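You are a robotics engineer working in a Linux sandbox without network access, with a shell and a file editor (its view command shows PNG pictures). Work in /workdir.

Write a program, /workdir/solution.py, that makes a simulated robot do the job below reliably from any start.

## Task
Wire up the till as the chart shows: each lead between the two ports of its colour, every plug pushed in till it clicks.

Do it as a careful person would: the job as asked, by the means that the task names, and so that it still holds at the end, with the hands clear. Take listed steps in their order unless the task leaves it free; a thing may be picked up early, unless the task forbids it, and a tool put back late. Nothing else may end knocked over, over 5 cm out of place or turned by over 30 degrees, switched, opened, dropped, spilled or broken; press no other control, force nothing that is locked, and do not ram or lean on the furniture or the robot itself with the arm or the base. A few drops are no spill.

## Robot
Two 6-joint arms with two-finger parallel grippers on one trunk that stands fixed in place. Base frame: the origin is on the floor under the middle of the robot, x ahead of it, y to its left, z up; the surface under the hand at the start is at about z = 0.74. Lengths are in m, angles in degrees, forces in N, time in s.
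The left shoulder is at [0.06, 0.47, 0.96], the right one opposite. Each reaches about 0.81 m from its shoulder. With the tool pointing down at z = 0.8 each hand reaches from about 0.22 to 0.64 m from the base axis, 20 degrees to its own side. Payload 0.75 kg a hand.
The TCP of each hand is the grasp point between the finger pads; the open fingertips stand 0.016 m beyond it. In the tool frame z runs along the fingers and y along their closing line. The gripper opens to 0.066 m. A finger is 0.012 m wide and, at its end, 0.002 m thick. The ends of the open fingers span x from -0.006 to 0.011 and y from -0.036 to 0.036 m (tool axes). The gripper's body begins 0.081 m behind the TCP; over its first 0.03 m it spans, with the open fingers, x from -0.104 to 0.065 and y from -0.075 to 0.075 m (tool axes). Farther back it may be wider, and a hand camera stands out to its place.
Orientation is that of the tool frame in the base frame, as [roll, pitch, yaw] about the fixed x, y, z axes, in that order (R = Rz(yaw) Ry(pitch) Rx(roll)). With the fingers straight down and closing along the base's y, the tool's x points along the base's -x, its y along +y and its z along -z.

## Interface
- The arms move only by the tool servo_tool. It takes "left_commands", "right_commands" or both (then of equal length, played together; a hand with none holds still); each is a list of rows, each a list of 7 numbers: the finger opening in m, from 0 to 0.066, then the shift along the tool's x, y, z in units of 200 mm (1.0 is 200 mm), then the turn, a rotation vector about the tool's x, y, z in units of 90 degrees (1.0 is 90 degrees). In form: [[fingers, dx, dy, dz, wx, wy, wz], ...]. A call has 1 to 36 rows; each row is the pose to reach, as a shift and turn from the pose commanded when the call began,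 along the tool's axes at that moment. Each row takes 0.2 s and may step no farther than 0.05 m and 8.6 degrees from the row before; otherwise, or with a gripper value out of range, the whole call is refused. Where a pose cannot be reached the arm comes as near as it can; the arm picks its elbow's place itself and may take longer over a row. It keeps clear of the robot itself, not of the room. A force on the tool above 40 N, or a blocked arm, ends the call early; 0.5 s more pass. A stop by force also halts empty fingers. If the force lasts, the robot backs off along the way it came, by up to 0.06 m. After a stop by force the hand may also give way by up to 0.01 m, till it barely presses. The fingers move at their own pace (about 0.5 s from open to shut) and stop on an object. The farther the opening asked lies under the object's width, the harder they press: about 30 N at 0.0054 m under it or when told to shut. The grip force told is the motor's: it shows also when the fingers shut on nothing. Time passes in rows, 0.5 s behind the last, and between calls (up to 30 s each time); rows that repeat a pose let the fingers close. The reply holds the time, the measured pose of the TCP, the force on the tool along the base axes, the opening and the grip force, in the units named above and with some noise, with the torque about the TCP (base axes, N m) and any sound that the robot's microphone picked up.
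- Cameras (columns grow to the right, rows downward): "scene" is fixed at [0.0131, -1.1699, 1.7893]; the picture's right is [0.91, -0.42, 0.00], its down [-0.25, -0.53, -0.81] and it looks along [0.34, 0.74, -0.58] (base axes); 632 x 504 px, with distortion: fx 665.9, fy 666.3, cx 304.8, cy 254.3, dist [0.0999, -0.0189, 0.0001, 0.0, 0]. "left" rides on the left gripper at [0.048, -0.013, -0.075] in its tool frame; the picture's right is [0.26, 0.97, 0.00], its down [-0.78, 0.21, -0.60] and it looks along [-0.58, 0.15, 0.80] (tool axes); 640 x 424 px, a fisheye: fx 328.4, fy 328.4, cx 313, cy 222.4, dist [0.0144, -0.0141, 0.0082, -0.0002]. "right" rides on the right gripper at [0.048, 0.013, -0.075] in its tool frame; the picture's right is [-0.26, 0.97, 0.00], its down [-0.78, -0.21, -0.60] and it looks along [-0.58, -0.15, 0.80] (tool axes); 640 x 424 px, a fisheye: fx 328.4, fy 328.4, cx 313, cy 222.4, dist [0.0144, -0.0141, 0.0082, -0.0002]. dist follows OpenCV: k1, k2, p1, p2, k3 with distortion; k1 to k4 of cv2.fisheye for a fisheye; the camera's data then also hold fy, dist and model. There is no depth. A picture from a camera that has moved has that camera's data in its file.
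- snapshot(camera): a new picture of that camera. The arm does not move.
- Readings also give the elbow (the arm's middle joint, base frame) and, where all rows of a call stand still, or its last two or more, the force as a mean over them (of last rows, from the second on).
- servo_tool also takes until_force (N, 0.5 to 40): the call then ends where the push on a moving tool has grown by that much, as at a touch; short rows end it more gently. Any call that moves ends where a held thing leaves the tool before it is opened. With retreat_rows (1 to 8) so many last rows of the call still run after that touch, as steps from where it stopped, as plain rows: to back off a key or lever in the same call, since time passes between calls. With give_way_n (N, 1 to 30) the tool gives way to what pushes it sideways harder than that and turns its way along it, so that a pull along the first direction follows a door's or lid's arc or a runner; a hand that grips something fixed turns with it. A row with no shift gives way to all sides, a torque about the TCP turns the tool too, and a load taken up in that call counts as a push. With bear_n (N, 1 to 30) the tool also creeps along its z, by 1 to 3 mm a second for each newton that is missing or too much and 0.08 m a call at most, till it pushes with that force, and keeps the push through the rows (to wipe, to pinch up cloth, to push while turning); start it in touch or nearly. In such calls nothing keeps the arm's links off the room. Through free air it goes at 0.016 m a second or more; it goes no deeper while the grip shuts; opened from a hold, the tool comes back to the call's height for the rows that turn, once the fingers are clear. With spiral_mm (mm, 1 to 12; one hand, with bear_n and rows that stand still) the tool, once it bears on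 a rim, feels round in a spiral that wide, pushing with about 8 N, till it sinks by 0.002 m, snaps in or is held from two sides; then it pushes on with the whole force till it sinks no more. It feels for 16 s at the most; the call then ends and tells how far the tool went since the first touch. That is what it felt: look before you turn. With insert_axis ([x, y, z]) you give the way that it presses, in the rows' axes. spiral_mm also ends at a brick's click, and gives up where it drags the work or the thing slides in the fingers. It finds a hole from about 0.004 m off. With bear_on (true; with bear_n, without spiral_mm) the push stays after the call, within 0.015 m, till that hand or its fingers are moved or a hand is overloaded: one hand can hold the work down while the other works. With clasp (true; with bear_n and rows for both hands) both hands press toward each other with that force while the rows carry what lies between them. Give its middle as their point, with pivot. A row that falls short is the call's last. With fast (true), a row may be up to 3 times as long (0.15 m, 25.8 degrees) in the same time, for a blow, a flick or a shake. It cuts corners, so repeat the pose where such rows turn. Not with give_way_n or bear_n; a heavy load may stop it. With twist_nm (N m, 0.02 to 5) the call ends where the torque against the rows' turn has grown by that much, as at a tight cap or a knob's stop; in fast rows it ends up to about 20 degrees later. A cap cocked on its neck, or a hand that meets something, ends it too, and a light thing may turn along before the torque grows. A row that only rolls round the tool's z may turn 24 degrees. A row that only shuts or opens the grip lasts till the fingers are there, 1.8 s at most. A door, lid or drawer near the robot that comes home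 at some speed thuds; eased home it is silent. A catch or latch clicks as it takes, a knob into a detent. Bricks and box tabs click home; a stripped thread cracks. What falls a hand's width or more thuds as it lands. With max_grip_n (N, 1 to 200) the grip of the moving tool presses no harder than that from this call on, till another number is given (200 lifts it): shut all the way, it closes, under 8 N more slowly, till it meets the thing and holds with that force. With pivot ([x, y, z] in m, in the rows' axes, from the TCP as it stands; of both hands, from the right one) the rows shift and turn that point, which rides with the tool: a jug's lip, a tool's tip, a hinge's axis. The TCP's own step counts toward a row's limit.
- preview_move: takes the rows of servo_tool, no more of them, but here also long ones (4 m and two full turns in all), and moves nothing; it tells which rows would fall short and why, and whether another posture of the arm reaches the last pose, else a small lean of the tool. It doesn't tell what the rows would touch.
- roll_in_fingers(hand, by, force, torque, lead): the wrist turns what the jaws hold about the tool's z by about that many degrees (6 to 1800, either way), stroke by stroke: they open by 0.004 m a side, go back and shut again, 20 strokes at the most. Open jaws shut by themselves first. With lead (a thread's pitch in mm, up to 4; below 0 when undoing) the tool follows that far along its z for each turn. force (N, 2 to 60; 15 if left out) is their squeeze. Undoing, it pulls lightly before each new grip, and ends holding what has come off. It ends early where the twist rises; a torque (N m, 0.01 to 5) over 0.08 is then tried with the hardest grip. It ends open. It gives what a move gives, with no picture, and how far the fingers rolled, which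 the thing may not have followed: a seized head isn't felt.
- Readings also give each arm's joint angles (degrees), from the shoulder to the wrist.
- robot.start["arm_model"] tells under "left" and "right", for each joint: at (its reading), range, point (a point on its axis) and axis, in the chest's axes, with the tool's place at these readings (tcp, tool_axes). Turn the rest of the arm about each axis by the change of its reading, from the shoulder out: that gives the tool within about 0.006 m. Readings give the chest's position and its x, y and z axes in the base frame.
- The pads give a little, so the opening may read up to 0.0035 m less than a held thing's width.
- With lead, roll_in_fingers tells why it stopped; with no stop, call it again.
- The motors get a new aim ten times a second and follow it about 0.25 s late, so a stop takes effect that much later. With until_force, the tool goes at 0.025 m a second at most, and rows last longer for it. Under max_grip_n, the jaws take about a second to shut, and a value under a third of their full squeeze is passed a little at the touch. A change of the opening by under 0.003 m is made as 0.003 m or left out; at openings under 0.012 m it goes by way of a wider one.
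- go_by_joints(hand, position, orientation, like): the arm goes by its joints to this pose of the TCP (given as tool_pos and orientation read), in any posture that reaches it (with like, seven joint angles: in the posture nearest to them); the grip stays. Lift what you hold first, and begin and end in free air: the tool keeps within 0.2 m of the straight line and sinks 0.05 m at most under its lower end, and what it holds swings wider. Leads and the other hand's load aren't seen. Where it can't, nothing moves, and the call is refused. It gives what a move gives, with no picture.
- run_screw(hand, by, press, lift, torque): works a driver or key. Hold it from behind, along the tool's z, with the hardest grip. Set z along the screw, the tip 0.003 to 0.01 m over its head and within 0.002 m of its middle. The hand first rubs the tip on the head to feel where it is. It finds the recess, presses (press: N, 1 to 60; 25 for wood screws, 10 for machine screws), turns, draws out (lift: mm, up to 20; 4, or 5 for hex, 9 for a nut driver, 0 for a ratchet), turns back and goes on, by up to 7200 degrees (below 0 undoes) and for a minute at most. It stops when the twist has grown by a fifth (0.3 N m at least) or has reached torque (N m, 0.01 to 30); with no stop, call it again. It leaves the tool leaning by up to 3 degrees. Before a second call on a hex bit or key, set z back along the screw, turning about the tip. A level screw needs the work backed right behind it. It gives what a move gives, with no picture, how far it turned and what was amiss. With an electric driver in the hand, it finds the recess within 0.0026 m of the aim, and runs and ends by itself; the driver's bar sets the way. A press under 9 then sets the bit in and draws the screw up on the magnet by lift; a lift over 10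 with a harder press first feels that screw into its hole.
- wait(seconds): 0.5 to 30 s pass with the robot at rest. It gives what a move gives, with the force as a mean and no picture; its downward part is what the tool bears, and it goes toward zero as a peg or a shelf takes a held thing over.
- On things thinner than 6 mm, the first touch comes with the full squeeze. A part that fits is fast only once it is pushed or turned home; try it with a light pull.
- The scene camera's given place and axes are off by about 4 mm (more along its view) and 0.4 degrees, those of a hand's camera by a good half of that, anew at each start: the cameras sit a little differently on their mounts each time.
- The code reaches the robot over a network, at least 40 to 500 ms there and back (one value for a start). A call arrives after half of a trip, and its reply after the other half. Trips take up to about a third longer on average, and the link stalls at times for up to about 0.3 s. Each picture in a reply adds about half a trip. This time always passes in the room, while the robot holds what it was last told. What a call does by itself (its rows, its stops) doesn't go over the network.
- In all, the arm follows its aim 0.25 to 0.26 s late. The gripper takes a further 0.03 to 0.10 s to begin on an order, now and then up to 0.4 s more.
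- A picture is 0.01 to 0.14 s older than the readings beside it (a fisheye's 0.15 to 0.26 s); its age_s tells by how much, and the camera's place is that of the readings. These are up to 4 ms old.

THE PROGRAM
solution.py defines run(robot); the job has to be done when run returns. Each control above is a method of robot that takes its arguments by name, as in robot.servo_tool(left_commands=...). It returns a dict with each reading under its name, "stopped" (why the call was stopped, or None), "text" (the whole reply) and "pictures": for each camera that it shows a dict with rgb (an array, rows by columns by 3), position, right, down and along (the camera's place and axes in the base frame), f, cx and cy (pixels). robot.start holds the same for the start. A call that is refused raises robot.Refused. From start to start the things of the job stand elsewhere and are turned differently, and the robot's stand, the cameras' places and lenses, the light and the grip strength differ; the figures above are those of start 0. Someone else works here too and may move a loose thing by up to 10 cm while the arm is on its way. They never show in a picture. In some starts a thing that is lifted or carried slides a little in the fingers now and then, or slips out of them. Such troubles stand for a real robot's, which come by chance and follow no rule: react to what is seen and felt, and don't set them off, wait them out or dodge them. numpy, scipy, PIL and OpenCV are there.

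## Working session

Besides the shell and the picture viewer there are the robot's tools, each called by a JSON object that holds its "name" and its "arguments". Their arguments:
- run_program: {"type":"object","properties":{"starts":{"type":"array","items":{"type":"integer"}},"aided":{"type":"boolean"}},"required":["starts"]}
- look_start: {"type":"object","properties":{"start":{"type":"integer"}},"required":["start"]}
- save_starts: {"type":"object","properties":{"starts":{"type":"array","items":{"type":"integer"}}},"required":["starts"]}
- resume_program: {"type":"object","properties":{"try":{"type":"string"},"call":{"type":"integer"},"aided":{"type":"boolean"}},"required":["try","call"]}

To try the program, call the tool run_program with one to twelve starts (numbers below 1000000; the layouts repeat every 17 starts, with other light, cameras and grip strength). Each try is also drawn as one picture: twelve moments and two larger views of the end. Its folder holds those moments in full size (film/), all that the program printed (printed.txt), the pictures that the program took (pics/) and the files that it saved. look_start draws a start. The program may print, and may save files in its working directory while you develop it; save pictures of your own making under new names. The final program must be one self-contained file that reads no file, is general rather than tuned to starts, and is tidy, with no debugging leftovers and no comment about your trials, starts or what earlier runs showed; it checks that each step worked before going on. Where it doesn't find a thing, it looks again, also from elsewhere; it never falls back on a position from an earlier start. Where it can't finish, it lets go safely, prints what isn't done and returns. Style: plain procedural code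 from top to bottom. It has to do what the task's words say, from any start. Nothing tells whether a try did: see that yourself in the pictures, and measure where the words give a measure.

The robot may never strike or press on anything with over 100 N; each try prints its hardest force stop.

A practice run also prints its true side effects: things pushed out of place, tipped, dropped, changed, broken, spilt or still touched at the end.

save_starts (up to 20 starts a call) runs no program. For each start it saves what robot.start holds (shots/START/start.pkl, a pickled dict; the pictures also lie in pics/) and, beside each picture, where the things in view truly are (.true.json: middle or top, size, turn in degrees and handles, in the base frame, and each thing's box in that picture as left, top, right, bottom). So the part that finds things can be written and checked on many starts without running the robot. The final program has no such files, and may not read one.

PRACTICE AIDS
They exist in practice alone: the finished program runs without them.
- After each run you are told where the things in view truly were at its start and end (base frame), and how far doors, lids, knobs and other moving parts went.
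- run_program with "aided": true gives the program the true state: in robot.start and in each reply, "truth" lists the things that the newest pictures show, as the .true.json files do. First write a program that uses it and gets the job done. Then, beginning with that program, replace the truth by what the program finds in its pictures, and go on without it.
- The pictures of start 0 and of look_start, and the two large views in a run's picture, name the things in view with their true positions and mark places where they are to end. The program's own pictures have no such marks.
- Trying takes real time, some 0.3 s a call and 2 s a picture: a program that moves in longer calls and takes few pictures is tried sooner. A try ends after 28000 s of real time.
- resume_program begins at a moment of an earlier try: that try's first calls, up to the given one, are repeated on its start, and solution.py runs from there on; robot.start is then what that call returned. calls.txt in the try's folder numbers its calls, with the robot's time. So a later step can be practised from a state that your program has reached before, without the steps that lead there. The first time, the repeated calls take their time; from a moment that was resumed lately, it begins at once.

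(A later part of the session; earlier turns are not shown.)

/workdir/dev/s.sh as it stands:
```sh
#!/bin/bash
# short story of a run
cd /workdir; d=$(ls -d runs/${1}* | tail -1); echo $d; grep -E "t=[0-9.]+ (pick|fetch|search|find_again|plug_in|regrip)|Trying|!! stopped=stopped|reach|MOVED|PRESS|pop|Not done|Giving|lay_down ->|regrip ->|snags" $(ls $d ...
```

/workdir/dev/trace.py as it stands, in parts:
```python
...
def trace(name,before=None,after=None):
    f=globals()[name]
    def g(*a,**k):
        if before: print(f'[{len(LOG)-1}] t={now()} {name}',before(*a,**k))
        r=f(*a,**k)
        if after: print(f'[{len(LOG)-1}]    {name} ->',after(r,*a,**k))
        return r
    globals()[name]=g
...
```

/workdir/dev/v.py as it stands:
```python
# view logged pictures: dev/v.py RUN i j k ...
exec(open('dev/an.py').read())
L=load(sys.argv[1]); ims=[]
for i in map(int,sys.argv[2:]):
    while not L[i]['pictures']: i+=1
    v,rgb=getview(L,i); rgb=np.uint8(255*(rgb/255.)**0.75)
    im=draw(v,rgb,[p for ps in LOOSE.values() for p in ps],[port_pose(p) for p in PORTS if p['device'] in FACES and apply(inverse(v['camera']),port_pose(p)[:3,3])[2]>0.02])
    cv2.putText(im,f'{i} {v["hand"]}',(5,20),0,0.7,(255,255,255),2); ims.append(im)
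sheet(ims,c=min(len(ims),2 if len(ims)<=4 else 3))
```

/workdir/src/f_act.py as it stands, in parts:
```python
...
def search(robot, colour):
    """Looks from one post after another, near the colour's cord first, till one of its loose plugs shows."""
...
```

View /workdir/out/a.png

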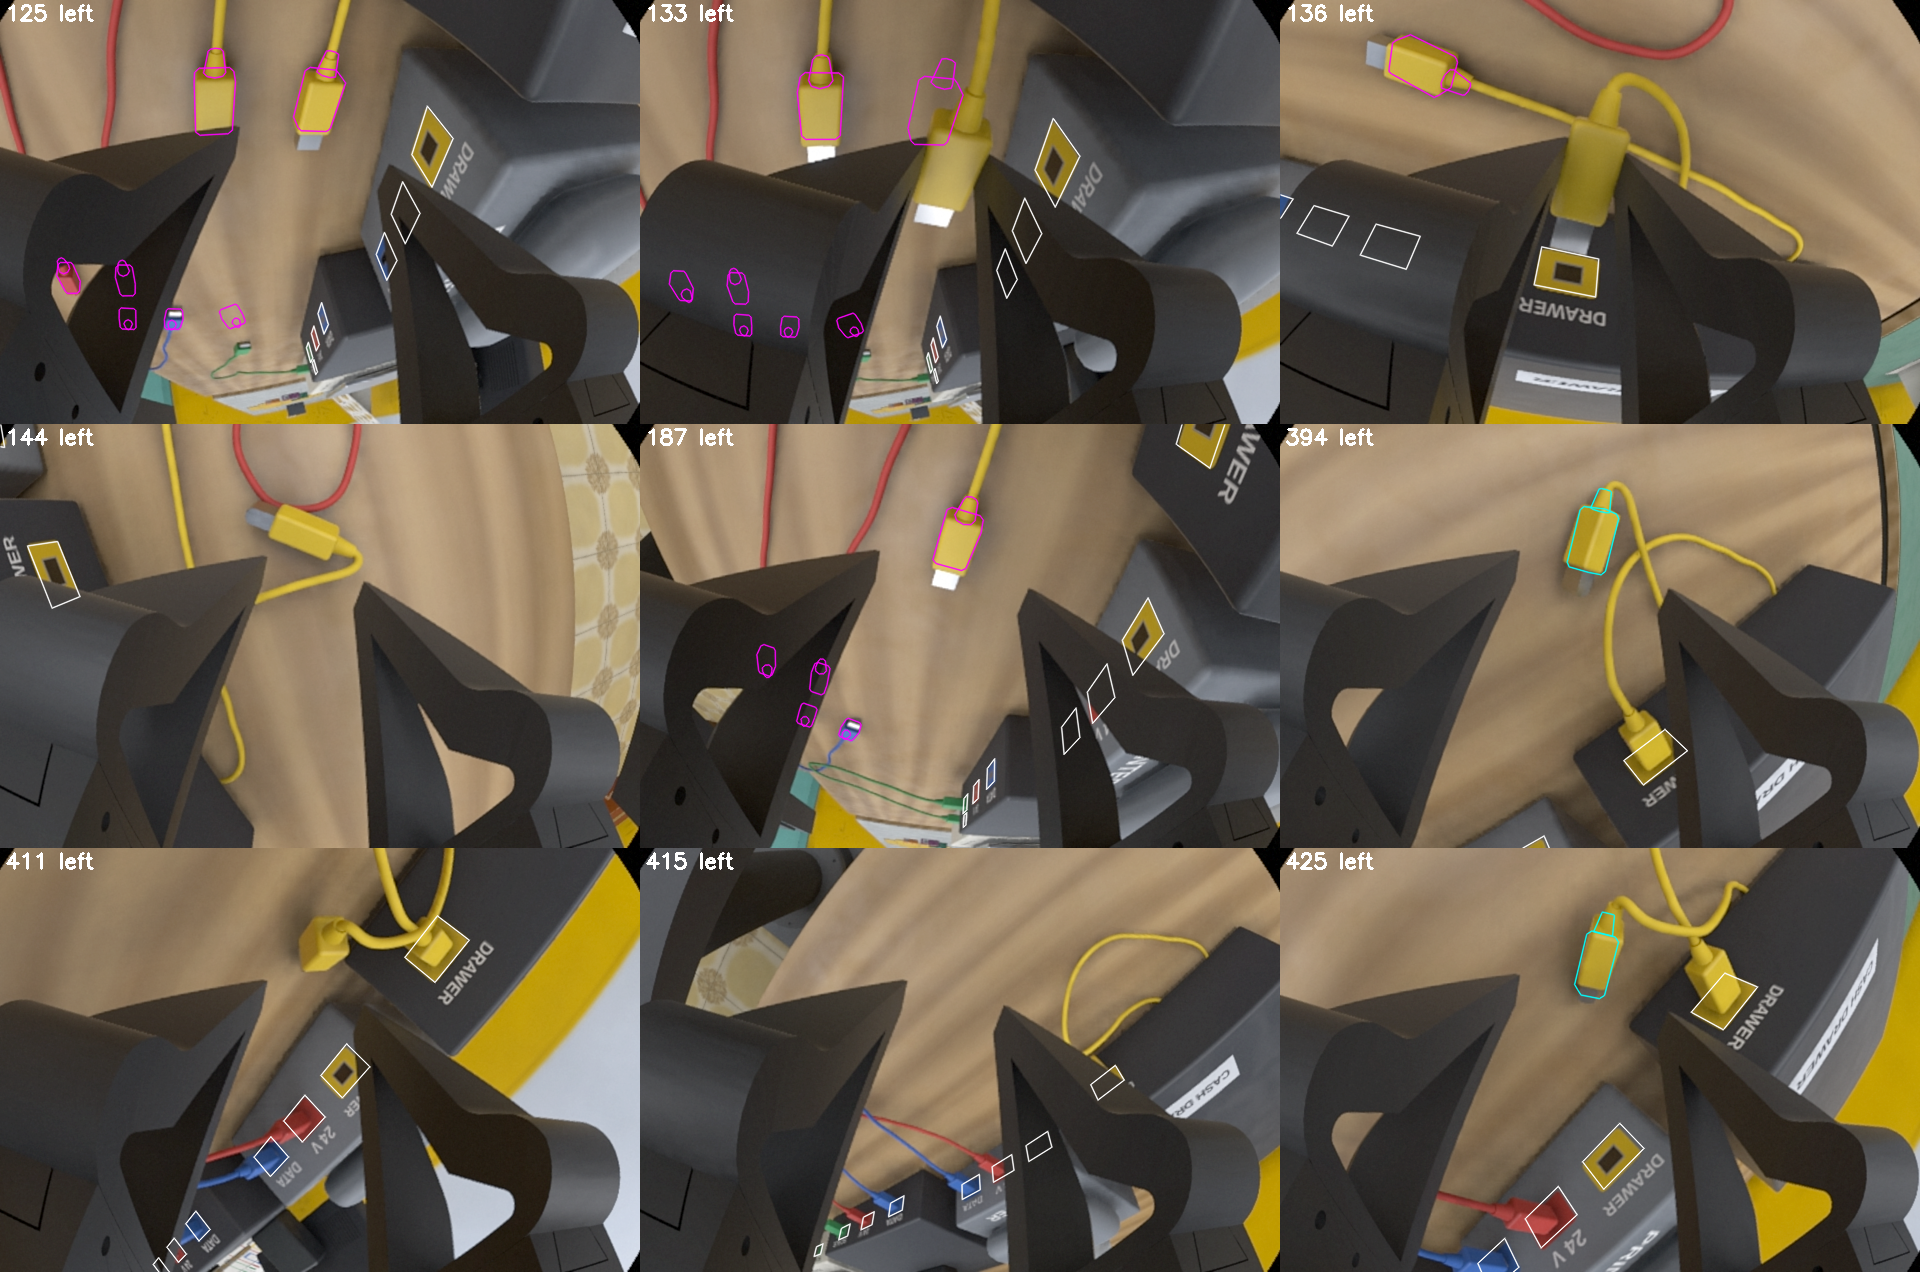

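```bash
cd /workdir; ls runs | awk -F_ '{print $1}' | uniq -c | tail -30 | tr '\n' ' '; echo; tail -20 runs/079_start33/printed.txt | cut -c1-300; ls runs | grep -E '^0(6[5-9]|7)' | while read r; do [ -f runs/$r/trace.txt ] && echo "$r L$(( ${r##*start} % 17 )) calls $(wc -l < runs/$r/calls.txt) snaps $(grep -c 'heard=snap' runs/$r/trace.txt) pops $(grep -c 'heard=pop' runs/$r/trace.txt) retries $(grep -c Trying runs/$r/trace.txt) lay $(grep -c 't=.* lay_down' runs/$r/trace.txt) notdone $(grep -c 'Not done' runs/$r/trace.txt) stops $(grep -c 'stopped=stopped' runs/$r/trace.txt)"; done
```

```text
      1 046       1 047       1 048       1 049       1 050       1 051       1 052       1 053       1 054       1 055       1 056       1 057       1 058       1 059       1 060       1 061       1 062       1 063       1 064       1 065       1 066       1 067       1 068       1 069       1 070       1 071       1 072       5 073       6 074       4 079 
[1, 0, 1, 1, 1, 1, 1, 1] retries 9 presses 11 True
073_start19 L2 calls 531 snaps 8 pops 0 retries 2 lay 5 notdone 0 stops 0
073_start27 L10 calls 900 snaps 6 pops 0 retries 20 lay 3 notdone 0 stops 1
073_start30 L13 calls 440 snaps 8 pops 0 retries 2 lay 1 notdone 0 stops 0
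073_start32 L15 calls 372 snaps 8 pops 0 retries 2 lay 1 notdone 0 stops 0
073_start33 L16 calls 694 snaps 8 pops 0 retries 6 lay 15 notdone 0 stops 0
074_start34 L0 calls 900 snaps 6 pops 0 retries 18 lay 3 notdone 0 stops 1
074_start35 L1 calls 408 snaps 8 pops 0 retries 1 lay 2 notdone 0 stops 0
074_start37 L3 calls 901 snaps 6 pops 0 retries 11 lay 22 notdone 0 stops 0
074_start38 L4 calls 449 snaps 8 pops 0 retries 0 lay 4 notdone 0 stops 0
074_start39 L5 calls 560 snaps 8 pops 0 retries 12 lay 6 notdone 0 stops 1
074_start44 L10 calls 563 snaps 8 pops 0 retries 7 lay 8 notdone 0 stops 0
079_start33 L16 calls 901 snaps 7 pops 0 retries 9 lay 19 notdone 0 stops 4
079_start34 L0 calls 501 snaps 8 pops 1 retries 9 lay 3 notdone 0 stops 1
079_start37 L3 calls 377 snaps 8 pops 0 retries 2 lay 0 notdone 0 stops 0
079_start39 L5 calls 442 snaps 8 pops 0 retries 1 lay 2 notdone 0 stops 0
```

```bash
cd /workdir; cat dev/trace.py; cat dev/q.py dev/rec.py dev/x.py; cat dev/an.py; cat dev/build.sh
```

```text
# ---- development only: tracing
def state(): return copy.deepcopy(dict(ARM=ARM,FACES=FACES,PORTS=PORTS,LOOSE=LOOSE,MISSES=MISSES,SNAGS=SNAGS,RESTS=RESTS))
_keep=Rec.keep
def _keep2(s,name,kw,r):
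    d=_keep(s,name,kw,r); d.pop('arm'); d['state']=state()
    for p in d['pictures'].values():
        if 'rgb' in p: p['png']=cv2.imencode('.png',np.ascontiguousarray(p.pop('rgb')))[1]
    if name=='snapshot': d['cords']=np.uint8(CORDS)
    if r.get('stopped') or 'reach' in r.get('text','') or r.get('heard'): print(f'   [{len(LOG)}] !! stopped={r.get("stopped")} heard={r.get("heard")}',[l for l in r['text'].split('\n') if 'reach' in l or 'measured one' in l][:2])
    return d
Rec.keep=_keep2
def gs(g): return None if g is None else f"{g['hand']} t{g['tilt']} l{g['lean']} {'REV ' if g['reverse'] else ''}a{g['along']*1000:.0f} s{g['spare']*1000:.0f} -> {g['port'] and g['port']['device']} {g['cost']:.1f}"
def ps(p): return f"{p['colour']}{' SIDE' if p['on_side'] else ''} {pp(p['pose'])}"
def hs(hand):
    l=ARM[hand]['load']
    return None if not l else f"{(l['pose'][:3,3]*1000).round(1)} tilt {np.degrees(np.arctan2(l['pose'][2,0],-l['pose'][0,0])):.1f} side {l['on_side']} firm {l['firm']} w {ARM[hand]['width']}"
def now(): return [d['time_s'] for d in LOG if 'time_s' in d][-1]
def truth(key):
    for d in LOG[::-1]:
        if d['pictures']: return [(t['centre'],t.get('yaw'),t.get('tilt')) for t in d.get('truth',[]) if key in t['name']]
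def trace(name,before=None,after=None):
    f=globals()[name]
    def g(*a,**k):
        if before: print(f'[{len(LOG)-1}] t={now()} {name}',before(*a,**k))
        r=f(*a,**k)
        if after: print(f'[{len(LOG)-1}]    {name} ->',after(r,*a,**k))
        return r
    globals()[name]=g
def errs(): return ' | '.join(f"{h} {(e[:6]/RAD).round(1)} {(e[6:9]*1000).round(1)} {(e[9:12]/RAD).round(2)} {(e[12:15]*1000).round(1)} {(e[15:]/RAD).round(2)}" for h in HANDS for e in [ARM[h]['errors']])
trace('survey',None,lambda r,*a: errs()+'\n'+'\n'.join(f'      {n} {pp(f)}' for n,f in FACES.items())+'\n'+'\n'.join('      '+ps(p) for v in LOOSE.values() for p in v))
trace('search',lambda r,c:c)
trace('pick',lambda r,p,g:ps(p)+' '+gs(g),lambda x,r,p,g:x+' '+hs(x))
trace('find_again',lambda r,p:p['device']+pp(port_pose(p)),lambda x,r,p:pp(port_pose(p)))
trace('sight',None,lambda x,r,h,p,s:f"{ps(x)} rim {x['rim']:.3f} {truth(p['colour']+' plug') or ''}")
trace('grasp_pose') if 0 else None
trace('check_load',None,lambda x,v:f"{x} {hs(v['hand'])}")
trace('check_port',None,lambda x,v,p:f"{x} {pp(port_pose(p))} tip {(tip_in_port(v['hand'],p)*1000).round(1) if ARM[v['hand']]['load'] else ''}")
trace('lay_down',lambda r,h:hs(h),lambda x,r,h:[ps(p) for v in LOOSE.values() for p in v])
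trace('plug_in',lambda r,h,p:f"{h} {p['device']} {p['colour']} room {port_room(h,p,ARM[h]['load']['pose']):.0f}",lambda x,r,h,p:p['wired'])
_touch=touch; _press=press; _creep=creep; FREE=[0]
def tr(key,near):
    T=[t for d in LOG[::-1] if d['pictures'] for t in d.get('truth',[]) if key in t['name']][:2 if 'plug' in key else 1]
    if not T: return None
    t=min(T,key=lambda t:np.linalg.norm(t['centre']-near)); return t['centre'],t['yaw']+90,t['tilt'],t['foot_top_z']
def rel(port):
    p=tr(port['colour']+' plug',port_pose(port)[:3,3]); d=tr(port['device'],port_pose(port)[:3,3])
    if not p or not d: return '?'
    R=rot_z(d[1]*RAD); half={'printer':0.09,'scale':0.1,'till':0.1,'cash drawer':0.142}[port['device']]; v=(np.array(p[0])-d[0])@R
    return f"TRUE depth {1000*(v[0]+half+0.015+0.005+TIP[port['colour']]/2):.1f} y {1000*(v[1]-port['offset']):.1f} z {p[0][2]} plug yaw {p[1]} tilt {p[2]} dev {d[0][:2]} {d[1]}"
def spy(f,name,robot,hand,port,*a,**kk):
    global send
    rec=[]; ax=port_pose(port)[:3,:3]; old=send; F0=[]; lead0=joints_for(hand,ARM[hand]['aim'])-ARM[hand]['joints']
    def n(*b,**k):
        old(*b,**k); t=tip_in_port(hand,port); arm=ARM[hand]
        if name=='TOUCH':
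            if t[0]<-0.003 or not F0: F0.append(arm['force']); FREE[0]=np.median(F0[-4:],axis=0)
            rec[:]=['%.1f,%.1f,%.1f'%tuple(t*1000)+'(%.1f)'%((FREE[0]-arm['force'])@ax[:,0])]
        else:
            F=np.linalg.solve(jacobian(hand,held_tip(hand))[:,:3].T,(STIFFNESS*(joints_for(hand,arm['aim'])-arm['joints']-lead0))[:3])@ax
            rec.append('%.1f(%.0f)'%(t[0]*1000,t[2]*1000)); rec_last[:]=[(t*1000).round(1),((FREE[0]-arm['force'])@ax).round(0),round(np.linalg.norm(arm['force']))]
    rec_last=[]; send=n; r=None
    try: r=f(robot,hand,port,*a,**kk)
    finally: send=old; print(f'[{len(LOG)-1}]    {name}',port['device'],port['colour'],hand,' '.join(rec).replace('-0,','0,'),*rec_last,'=>',clicked())
    return r
_note=note_port
def note_port(port,pose):
    if gap(port_pose(port),pose)>0.006: print(f'[{len(LOG)-1}]    MOVED',port['device'],port['colour'],pp(port_pose(port)),'->',pp(pose))
    _note(port,pose)
def touch(robot,hand,port,off): return spy(_touch,'TOUCH',robot,hand,port,off)
def press(robot,hand,port,*a,**k):
    r=spy(_press,'PRESS',robot,hand,port,*a,**k)
    if 'truth' in LOG[0]:
        listen(robot.snapshot(camera=hand)); print('         ',rel(port))
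    return r
def restore(path,call):
    L=pickle.load(open(path+'/log.pkl','rb')); S=L[call+1]['state']
    ARM.update(S['ARM']); FACES.update(S['FACES']); LOOSE.update(S['LOOSE']); SNAGS.update(S.get('SNAGS',{})); RESTS[:]=S.get('RESTS',[]); MISSES[:]=S['MISSES']; PORTS[:]=S['PORTS']; [p.setdefault('lost',False) for p in PORTS]
    CORDS[:]=[d['cords'] for d in L[:call+2] if 'cords' in d][-1]
_send=send
def send(*a,**k):
    if len(LOG)>CAP: raise SystemError('budget')
    return _send(*a,**k)
CAP=900
trace('fetch',lambda r,c:c,lambda x,r,c:[ps(p) for p in LOOSE[c]])
trace('inspect',None,lambda x,r:[p['wired'] for p in PORTS])
def main(robot): job(robot)
_cc=caught_cord
def caught_cord(*a):
    x=_cc(*a)
    if x: print('    caught_cord')
    return x
trace('find_snags',None,lambda x,*a:{c:s for c,s in SNAGS.items() if s})
trace('choose_stretch',None,lambda x,c,h:f'{ps(x[0])} {gs(x[1])} along {x[2]:.3f}')
trace('choose_rest',None,lambda x,h:pp(RESTS[-1][1]))
trace('choose_meeting',None,lambda x,h:pp(x[0]))
trace('sight_in_air',None,lambda x,v,c,g:f"{v['hand']} {pp(x)} {(frame_twist(inverse(g)@x)*[1e3,1e3,1e3,1/RAD,1/RAD,1/RAD]).round(1)} {truth(c+' plug') or ''}")
trace('choose_pull',None,lambda x,h,s,p,a:f'{x} from {pp(p)}')
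import contextlib
def main(robot):
    with open('trace.txt','w') as f, contextlib.redirect_stdout(f):
        try: job(robot)
        except Exception: traceback.print_exc(file=f)
    t=open('trace.txt').read()
    print([int(p['wired']) for p in PORTS],'retries',t.count('Trying again'),'presses',t.count('PRESS'),'Traceback' in t)
trace('regrip',lambda r,rest,g:hs(g['hand'])+' at '+pp(rest@ARM[g['hand']]['load']['pose'])+' '+gs(dict(g,cost=0)),lambda x,r,rest,g:hs(g['hand']))
# ---- development only
import pickle, time, copy, traceback
np.set_printoptions(precision=4,suppress=True,linewidth=200)
LOG=[]
class Rec:
    def __init__(s,robot):
        s.r=robot; s.start=robot.start; s.Refused=robot.Refused; s.n=0
        LOG.append(s.keep('start',{},robot.start))
    def keep(s,name,kw,r):
        d=dict(r); d['pictures']={c:dict(p) for c,p in r.get('pictures',{}).items()}; d['call']=name; d['kw']=kw; d['arm']=copy.deepcopy(ARM); return d
    def __getattr__(s,name):
        def f(**kw):
            r=getattr(s.r,name)(**kw); s.n+=1; LOG.append(s.keep(name,kw,r)); return r
        return f
def dump(): pickle.dump(LOG,open('log.pkl','wb'))
def extra(r): return [l for l in r['text'].split('\n') if l.split(':')[0] not in r or 'reach' in l or 'heard' in l or 'went' in l or 'stopped' in l]
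def show(tag,r,h,ref=None):
    T=true_tool(h); a=ARM[h]
    e='' if ref is None else (frame_twist(inverse(ref)@T)*[1e3,1e3,1e3,1/RAD,1/RAD,1/RAD]).round(1)
    print(f'[{len(LOG)-1}]',tag,h,'t',r['time_s'],(T[:3,3]*1000).round(1),e,'dq',((a['joints']-joints_for(h,a['aim']))/RAD).round(2),'F',r.get(h+'_mean force',r[h+'_ft_force']),'w',r[h+'_gripper_width'],r[h+'_gripper_force'],r['stopped'],extra(r))
def pp(T): return f"{(T[:3,3]*1000).round(1)} {Rotation.from_matrix(T[:3,:3]).as_euler('xyz',degrees=True).round(1)}"
def run(robot):
    try: main(Rec(robot))
    except Exception: traceback.print_exc(file=__import__('sys').stdout)
    dump()

exec(open('dev/lib.py').read())
def jac(hand,q):
    T=pose_for(hand,q); J=np.zeros((6,6))
    for j in range(6):
        U=pose_for(hand,q+np.eye(6)[j]*1e-5)
        J[:3,j]=(U[:3,3]-T[:3,3])/1e-5; J[3:,j]=Rotation.from_matrix(U[:3,:3]@T[:3,:3].T).as_rotvec()/1e-5
    return J
def table(L):
    ARM.update(L[1]['state']['ARM']); R=[]
    cmd={h:read_pose(L[0],h) for h in HANDS}; last={h:joints_for(h,cmd[h]) for h in HANDS}
    for i,d in enumerate(L):
        if d['call']!='servo_tool': continue
        for h in HANDS:
            if h+'_commands' not in d['kw']: continue
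            row=np.array(d['kw'][h+'_commands'][-1]); T=read_pose(d,h); q=joints_for(h,T)
            mine=d['state']['ARM'][h]['aim']@twist_frame(np.r_[row[1:4]*0.2,row[4:]*np.pi/2])
            cmd[h]=T if 'measured one' in d['text'] else cmd[h]@twist_frame(np.r_[row[1:4]*0.2,row[4:]*np.pi/2])
            W=np.r_[d.get(h+'_mean force',d[h+'_ft_force']),d[h+'_ft_torque']]
            R.append(dict(i=i,h=h,q=q,mv=q-last[h],dq=joints_for(h,mine)-q,dq2=joints_for(h,cmd[h])-q,tau=-jac(h,q).T@W,W=W,n=len(d['kw'][h+'_commands']),T=T)); last[h]=q
    return R
def jw(hand,q):
    f=lambda q: backed(pose_for(hand,q),ARM[hand]['tool'])[:3,3]
    return np.array([(f(q+np.eye(6)[j]*1e-5)-f(q))/1e-5 for j in range(3)]).T
def load(run): return pickle.load(open(glob.glob(f'runs/{run}*/log.pkl')[0],'rb'))
def setstate(S):
    ARM.update(S['ARM']); FACES.clear(); FACES.update(S['FACES']); LOOSE.update(S['LOOSE']); SNAGS.update(S.get('SNAGS',{})); RESTS[:]=S.get('RESTS',[]); MISSES[:]=S['MISSES']; PORTS[:]=S['PORTS']; [p.setdefault('lost',False) for p in PORTS]
def getview(L,i):
    setstate(L[i]['state']); (h,p),=L[i]['pictures'].items(); p=dict(p); p['rgb']=cv2.imdecode(p['png'],1); return make_view(h,p),p['rgb']
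def overlay(v,rgb,c,plugs=(),ports=(),box=(60,300,150,470),k=2,edges=True):
    im=cv2.resize(np.ascontiguousarray(np.uint8(np.clip(255*(rgb[box[0]:box[1],box[2]:box[3],::-1]/255.)**0.7,0,255))),None,fx=k,fy=k,interpolation=cv2.INTER_CUBIC)
    def px(P): return np.int32(((to_pixels(v['lens'],P)-[box[2],box[0]]+0.5)*k-0.5)*8)
    C=inverse(v['camera'])
    if edges:
        for p in px(v['edges'][c][0]): cv2.circle(im,tuple(int(x) for x in p),4,(255,255,255),-1,cv2.LINE_AA,3)
    for T in plugs:
        for part in plug_points(c): cv2.polylines(im,[cv2.convexHull(px(apply(C@T,part)))],True,(255,0,255),1,cv2.LINE_AA,3)
    for T in ports:
        for a,b in (PLATE[:2],HOLE[c][:2]):
            cv2.polylines(im,[px(apply(C@T,np.array([[0,a*s,b*t] for s,t in((1,1),(1,-1),(-1,-1),(-1,1))])))],True,(0,255,255),1,cv2.LINE_AA,3)
    return im
def pp(T): return f"{(T[:3,3]*1000).round(1)} {Rotation.from_matrix(T[:3,:3]).as_euler('xyz',degrees=True).round(1)}"
def gs(g): return None if g is None else f"{g['hand']} t{g['tilt']} l{g['lean']} {'REV ' if g['reverse'] else ''}a{g['along']*1000:.0f} s{g['spare']*1000:.0f} -> {g['port'] and g['port']['device']} {g['cost']:.1f}"
def ps(p): return f"{p['colour']}{' SIDE' if p['on_side'] else ''} {pp(p['pose'])}"
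def at(L,i):
    setstate(L[i]['state']); CORDS[:]=[d['cords'] for d in L[:i+3] if 'cords' in d][-1]
#!/bin/bash
# dev/build.sh experiment
cd /workdir; cat src/[a-h]_*.py dev/rec.py dev/trace.py dev/x.py dev/$1.py > solution.py; python -m py_compile solution.py && wc -l solution.py
```

```bash
cd /workdir; cat > dev/t81.py <<'EOF'
# grip depth against what came of the first plug_in
import re,glob,sys
import numpy as np
rows=[]
for f in sorted(glob.glob('runs/0[4-9]*/trace.txt')):
    T=open(f).read().split('\n'); cur=None
    for i,l in enumerate(T):
        m=re.match(r'\[(\d+)\]\s+(pick|regrip) -> (?:left |right )?\[(.*?)\] tilt (\S+) side (\w+) firm (\w+)',l)
        if m:
            x,y,z=map(float,m[3].split()); t=float(m[4])
            if m[5]=='True' or m[6]=='False': continue
            nxt=T[i+1]
            if 'plug_in' not in nxt: continue
            a=np.radians(t); ez=np.array([np.sin(a),-np.cos(a)])
            # plug up axis in tool xz
            ez=np.array([-np.sin(a),-np.cos(a)])
            d=min((np.array([fx,16.])-[x,z])@ez for fx in(-2,8))
            tilts=[];res=[];
            for k in T[i+2:]:
                mm=re.search(r'check_load -> \w+ \[.*?\] tilt (\S+)',k)
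                if mm: tilts.append(float(mm[1]))
                if 'PRESS' in k: res.append(k.split('=>')[1].strip()[0]+str(k.count('(')))
                if 'plug_in ->' in k or 'Trying' in k or ' t=' in k: break
            rows.append((d,f[5:16],m[1],m[2],' '.join(nxt.split()[3:]),t,x,tilts,res))
for r in sorted(rows,key=lambda r:-r[0]):
    if r[0]>-2.5 or not r[-1] or r[-1][-1][0]=='F' or (r[-2] and abs(r[-2][0]-r[5])>5): print('%.1f'%r[0],*r[1:])
print(len(rows))
EOF
python dev/t81.py
```

```text
1.6 079_start33 133 pick left cash drawer yellow room 23 14.8 2.0 [-15.6] []
-0.9 074_start37 38 pick left cash drawer yellow room 23 13.2 -2.9 [7.1] []
-1.0 074_start37 318 pick right printer blue room 8 47.0 0.9 [44.7, 45.0, 26.5] ['F5', 'F5']
-1.0 079_start39 36 pick left cash drawer yellow room 15 12.8 0.4 [12.9, 12.5] ['T4']
-1.2 074_start35 39 pick right till green room 20 15.4 4.4 [12.8] []
-2.2 079_start34 311 pick left printer blue room 20 15.7 -1.8 [14.4, 13.9] ['T10']
-2.2 074_start35 64 pick right printer blue room 19 29.1 3.3 [21.0, 21.4] ['T3']
-2.2 074_start38 98 pick left cash drawer yellow room 28 18.9 -1.8 [18.6, 18.4] ['T6']
-2.3 074_start37 494 pick left cash drawer yellow room 16 24.3 -2.6 [24.3] []
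-2.3 074_start38 404 pick right scale green room -0 34.1 -1.2 [34.6, 33.4] ['T3']
-2.4 074_start44 247 pick right printer red room 15 28.7 1.2 [29.6, 31.0] ['T3']
-2.5 074_start44 397 pick right till green room 9 19.5 0.6 [18.5, 18.6] ['T11']
-3.1 074_start37 820 pick left cash drawer yellow room 16 25.5 -2.1 [25.5] []
-3.3 074_start37 800 pick left cash drawer yellow room 16 26.6 -4.2 [26.6] []
-3.4 074_start37 611 pick left cash drawer yellow room 16 27.1 -4.4 [5.3, 21.5, 21.5] ['F24']
-3.5 074_start37 424 pick left printer yellow room 24 11.5 1.3 [6.5] []
-4.0 074_start38 37 pick left printer red room 13 45.2 1.9 [45.2] []
-4.2 074_start37 450 pick left cash drawer yellow room 16 24.3 -2.5 [24.3] []
-4.5 074_start37 138 pick left cash drawer yellow room 15 26.9 -1.1 [22.7, 22.7] []
-4.9 074_start37 573 pick left cash drawer yellow room 16 25.8 -4.7 [25.8] []
-5.1 079_start39 311 pick right printer blue room -0 30.2 4.3 [28.9] []
-5.3 074_start35 300 pick left printer red room 7 37.1 2.7 [37.1] []
-5.4 073_start33 561 pick left printer yellow room 23 14.6 -0.6 [14.0, 13.7, 11.3] ['F24']
-5.5 079_start33 842 pick left printer yellow room 23 25.2 0.3 [25.0, 25.1] ['F5']
-5.9 074_start44 487 pick right printer blue room 20 24.0 0.6 [2.9] []
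-6.0 073_start32 275 pick right till blue room 7 14.1 -0.1 [8.7, 8.9] ['T10']
-6.1 079_start33 608 regrip left printer yellow room 24 22.1 -0.8 [12.2, 12.6] ['F24']
-6.2 074_start44 220 pick left printer yellow room 6 41.3 0.5 [37.1] []
-6.3 074_start38 274 pick right printer blue room 5 45.5 -0.6 [45.5] []
-6.3 074_start44 282 pick left printer yellow room 7 42.9 -2.2 [42.9] []
-6.4 074_start37 521 pick left cash drawer yellow room 16 27.0 -0.1 [25.8, 25.8] []
-6.5 074_start37 842 pick left cash drawer yellow room 17 20.9 0.8 [20.9] []
-6.7 074_start37 161 pick left printer yellow room 25 25.6 0.1 [25.6] []
-7.9 074_start37 862 pick left cash drawer yellow room 15 36.9 -1.9 [36.9] []
-8.2 073_start19 351 pick right till red room 21 34.7 -0.5 [29.4, 33.8] ['T4']
-10.0 074_start37 777 pick left printer yellow room 24 28.2 -2.8 [28.2] []
-14.2 079_start33 49 regrip right scale green room 9 35.1 -2.6 [37.2, 35.1] ['F7']
140
```

```bash
cd /workdir; for r in 074_start34 073_start33; do dev/s.sh $r 0 560 130 | grep -vE 'PRESS.*True|plug_in' | head -60; done
```

```text
runs/074_start34
[26] find_snags -> {'yellow': [(array([0.4957, 0.2926, 0.742 ]), np.float64(0.17730017828622427))]}
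[26] pick yellow [454.4 84.1 748.4] [1.1 -1.5 -108.2] left t15 l20 a-4 s8 -> cash drawer 1.6
[46] lay_down -> ['yellow [411.2 95.1 741.3] [-7.7 9.2 -105.4]', 'red [344.3 199.2 746.8] [0.8 2. -95.7]', 'red [392. 193.9 746.7]
[46] pick yellow [411.2 95.1 741.3] [-7.7 9.2 -105.4] left t25 l10 a-4 s14 -> cash drawer 0.7
[65] lay_down -> ['yellow SIDE [417.3 322. 750.4] [88.6 2.8 65. ]', 'red [344.3 199.2 746.8] [0.8 2. -95.7]', 'red [392. 193.9 746
[65] pick green [279.5 -12.3 744.6] [1.4 -3.5 115.6] right t25 l0 a-4 s14 -> till 0.0
[101] pick green [322.6 8.5 747.1] [-1.1 0.3 116.2] right t25 l0 a-4 s14 -> scale 0.0
  X the green plug is not where it was.
[103] pick green [325.5 -19.1 745.4] [5.1 -1.4 96.9] right t25 l0 a3 s14 -> scale 0.5
[138] pick red [392. 193.9 746.7] [1.4 1. -93.8] left t25 l0 a-4 s14 -> printer 0.0
[174] pick yellow [404.3 260.1 750.8] [-3.7 2.3 -66.6] left t25 l0 a-4 s14 -> printer 0.0
  X the left hand cannot take the yellow plug well.
[176] pick red [343.5 198.6 745.2] [-1. -1. -93.6] left t15 l0 a-4 s14 -> None 3.5
  X the red plug is not where it was.
[178] pick red [393.3 89.7 747.6] [0.7 0.6 -27.7] right t10 l20 a-4 s8 -> till 2.2
[215] pick yellow [405.6 257.4 750.2] [3.1 9.4 -62.3] left t25 l0 a3 s14 -> printer 1.0
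 [223] !! stopped=stopped in row 1 (left hand): the force on the tool passed its limit at 40 N (the readings are from after the st
  X the left arm was held up.
[226] pick blue [310.9 -93.5 745.6] [-2.1 -1.7 89.2] right t30 l0 a-4 s14 -> till 0.2
[261] PRESS till blue right 2.8(-1) 4.7(-2) 5.1(-2) 5.7(-2) 6.1(-2) 7.3(-2) 8.1(-2) 9.1(-2) [9.1 -0.5 -2. ] [-3. -13. 2.] 9 => Tru
[267] pick yellow SIDE [425.8 322.2 750.6] [87.3 3.5 70.3] left t10 l0 a-9 s8 -> None 4.5
  X the yellow plug is not where it was.
[270] pick blue [262.2 -91.1 746. ] [-0.7 -0.6 88.1] right t15 l10 a-4 s14 -> None 4.2
  X the blue plug is not where it was.
[273] search blue
[283] pick blue [228.8 -70. 743.4] [1.5 1.4 125.8] right t45 l0 a-4 s14 -> None 4.1
[302] lay_down -> ['blue [393.2 63.6 745.2] [-3.9 -1.8 27.3]']
[302] pick blue [393.2 63.6 745.2] [-3.9 -1.8 27.3] left t25 l0 a-4 s14 -> printer 0.0
[343] PRESS printer blue left 3.2(0) 5.1(-0) 6.1(-1) 6.6(-1) 7.5(-2) 8.5(-1) 9.1(-2) 9.5(-2) 10.4(-2) 11.3(-2) 12.3(-2) 13.5(-2) 1
[349] search yellow
[392] fetch yellow
  X the yellow lead cannot be taken.
[395] search yellow
[438] fetch yellow
  X the yellow lead cannot be taken.
[438] search yellow
[482] fetch yellow
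  X the yellow lead cannot be taken.
[482] search yellow
[526] fetch yellow
  X the yellow lead cannot be taken.
[526] search yellow
runs/073_start33
[26] find_snags -> {'yellow': [(array([0.5113, 0.2937, 0.742 ]), np.float64(0.06803534576933318))]}
[26] pick green [476.8 -59.6 745.2] [0.5 -1.4 94.3] right t20 l-20 a-4 s8 -> scale 1.6
[44] lay_down -> ['yellow [500.8 191.4 746.4] [-1.3 -1.7 -99. ]', 'yellow [452.6 197. 746.4] [0.2 0.5 -97.7]', 'red [356.6 55.5 74
[44] pick yellow [500.8 191.4 746.4] [-1.3 -1.7 -99. ] left t10 l20 a-4 s8 -> cash drawer 2.3
[63] lay_down -> ['yellow SIDE [412. 312.6 753.6] [53.5 -2.3 -55.3]', 'yellow [452.6 197. 746.4] [0.2 0.5 -97.7]', 'red [308.7 68.
[63] pick yellow [452.6 197. 746.4] [0.2 0.5 -97.7] left t15 l0 a-4 s14 -> cash drawer 0.2
[99] pick green [428.2 -83.4 746.2] [-0.6 0.8 89.6] right t25 l0 a-4 s14 -> scale 0.2
[134] pick green [351.8 -114.2 746.8] [-0.1 -1.6 121.4] right t25 l0 a-4 s14 -> till 0.0
  X the green plug is not where it was.
[136] pick red [356.9 55.6 747.2] [1.3 -0.3 -106.7] left t25 l0 a-4 s14 -> printer 0.0
[174] pick green [348.4 -200.7 743.5] [2. 16.1 -85.9] right t25 l0 a-4 s14 -> till 0.0
  X the green plug is not where it was.
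[177] pick green [350.4 -173.8 746.9] [0.2 0. 97.6] right t25 l0 a-4 s14 -> till 0.0
[215] pick blue [366.2 -43.9 747.4] [-1.7 -1.9 62. ] right t25 l0 a-4 s14 -> till 0.5
[250] pick blue [322.5 -22.9 746.1] [9.5 -0.4 69.1] left t15 l-10 a-4 s14 -> printer 1.2
  X the blue plug is not where it was.
[253] pick yellow SIDE [412. 312.6 753.6] [53.5 -2.3 -55.3] left t-10 l20 a-9 s8 -> None 5.5
  X the left fingers do not get down to the table.
[270] pick yellow SIDE [422.7 257.4 755. ] [58. 6.9 -53.4] left t0 l10 a9 s8 -> None 5.6
[288] lay_down -> ['yellow [443.2 253.3 747.2] [-32.4 17. -40.7]', 'red [310.9 68.2 748.2] [0.7 -0.6 -100.8]', 'blue [326.8 55.6 7
[288] pick yellow [443.2 253.3 747.2] [-32.4 17. -40.7] left t20 l20 a-4 s8 -> printer 1.5
[306] lay_down -> ['yellow [455.8 248.6 750.9] [-36.8 -3.3 -57.6]', 'red [310.9 68.2 748.2] [0.7 -0.6 -100.8]', 'blue [326.8 55.6 
[306] pick yellow [455.8 248.6 750.9] [-36.8 -3.3 -57.6] left t15 l20 a3 s8 -> printer 2.1
[323] lay_down -> ['red [310.9 68.2 748.2] [0.7 -0.6 -100.8]', 'blue [326.8 55.6 746. ] [-0.6 0.3 68. ]']
[323] pick red [310.9 68.2 748.2] [0.7 -0.6 -100.8] left t35 l0 a-22 s8 -> None 5.7
[342] lay_down -> ['red [352.9 -86.4 746.8] [0.6 0.4 -63.7]', 'blue [326.8 55.6 746. ] [-0.6 0.3 68. ]']
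[342] pick red [352.9 -86.4 746.8] [0.6 0.4 -63.7] right t25 l0 a-4 s14 -> till 0.0
[380] pick blue [326.8 55.6 746. ] [-0.6 0.3 68. ] left t25 l0 a-4 s14 -> printer 0.0
[418] PRESS printer blue left 3.0(0) 4.5(0) 5.8(-0) 6.1(-1) 6.9(-1) 8.1(-1) 8.4(-1) 10.3(-2) 11.6(-2) 13.0(-2) 14.1(-2) 15.6(-1) [
[424] pick yellow SIDE [465.5 224. 748.8] [97.7 -0.5 -51.6] left t0 l10 a-4 s14 -> None 4.2
[443] lay_down -> ['yellow [462. 244.3 744.3] [-35.5 3.5 -55.4]']
[443] pick yellow [462. 244.3 744.3] [-35.5 3.5 -55.4] left t15 l20 a3 s8 -> printer 2.1
  X the left fingers do not get down to the table.
[461] search yellow
[463] pick yellow SIDE [413.8 255.5 748.1] [124.5 -1.5 -95.3] left t0 l0 a-4 s14 -> None 3.5
[481] lay_down -> ['yellow SIDE [373. 310.9 750.1] [92.2 2.2 -92.2]']
[481] pick yellow SIDE [373. 310.9 750.1] [92.2 2.2 -92.2] left t0 l0 a-4 s14 -> None 3.5
[498] lay_down -> ['yellow [432.6 313.5 750.2] [-13.1 -3.2 -76.4]']
[498] pick yellow [432.6 313.5 750.2] [-13.1 -3.2 -76.4] left t25 l0 a-4 s14 -> printer 0.0
  X the yellow plug is not where it was.
[504] search yellow
[508] pick yellow SIDE [405.4 330.2 750.5] [74.3 -1.2 -164.5] left t0 l0 a-4 s14 -> None 3.5
[526] lay_down -> ['yellow SIDE [383.8 332. 753.5] [96.3 7.4 -154.8]']
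[526] pick yellow SIDE [383.8 332. 753.5] [96.3 7.4 -154.8] left t0 l0 a-4 s14 -> None 3.5
[548] lay_down -> []
[548] search yellow
[550] pick yellow [425.1 233.9 748.1] [1.4 1.4 -62.1] left t25 l0 a-4 s14 -> printer 0.0
```

```bash
cd /workdir; python dev/v.py 079_start34 28 38 76 117 191 195 228 342 396
```

```text
(no output)
```

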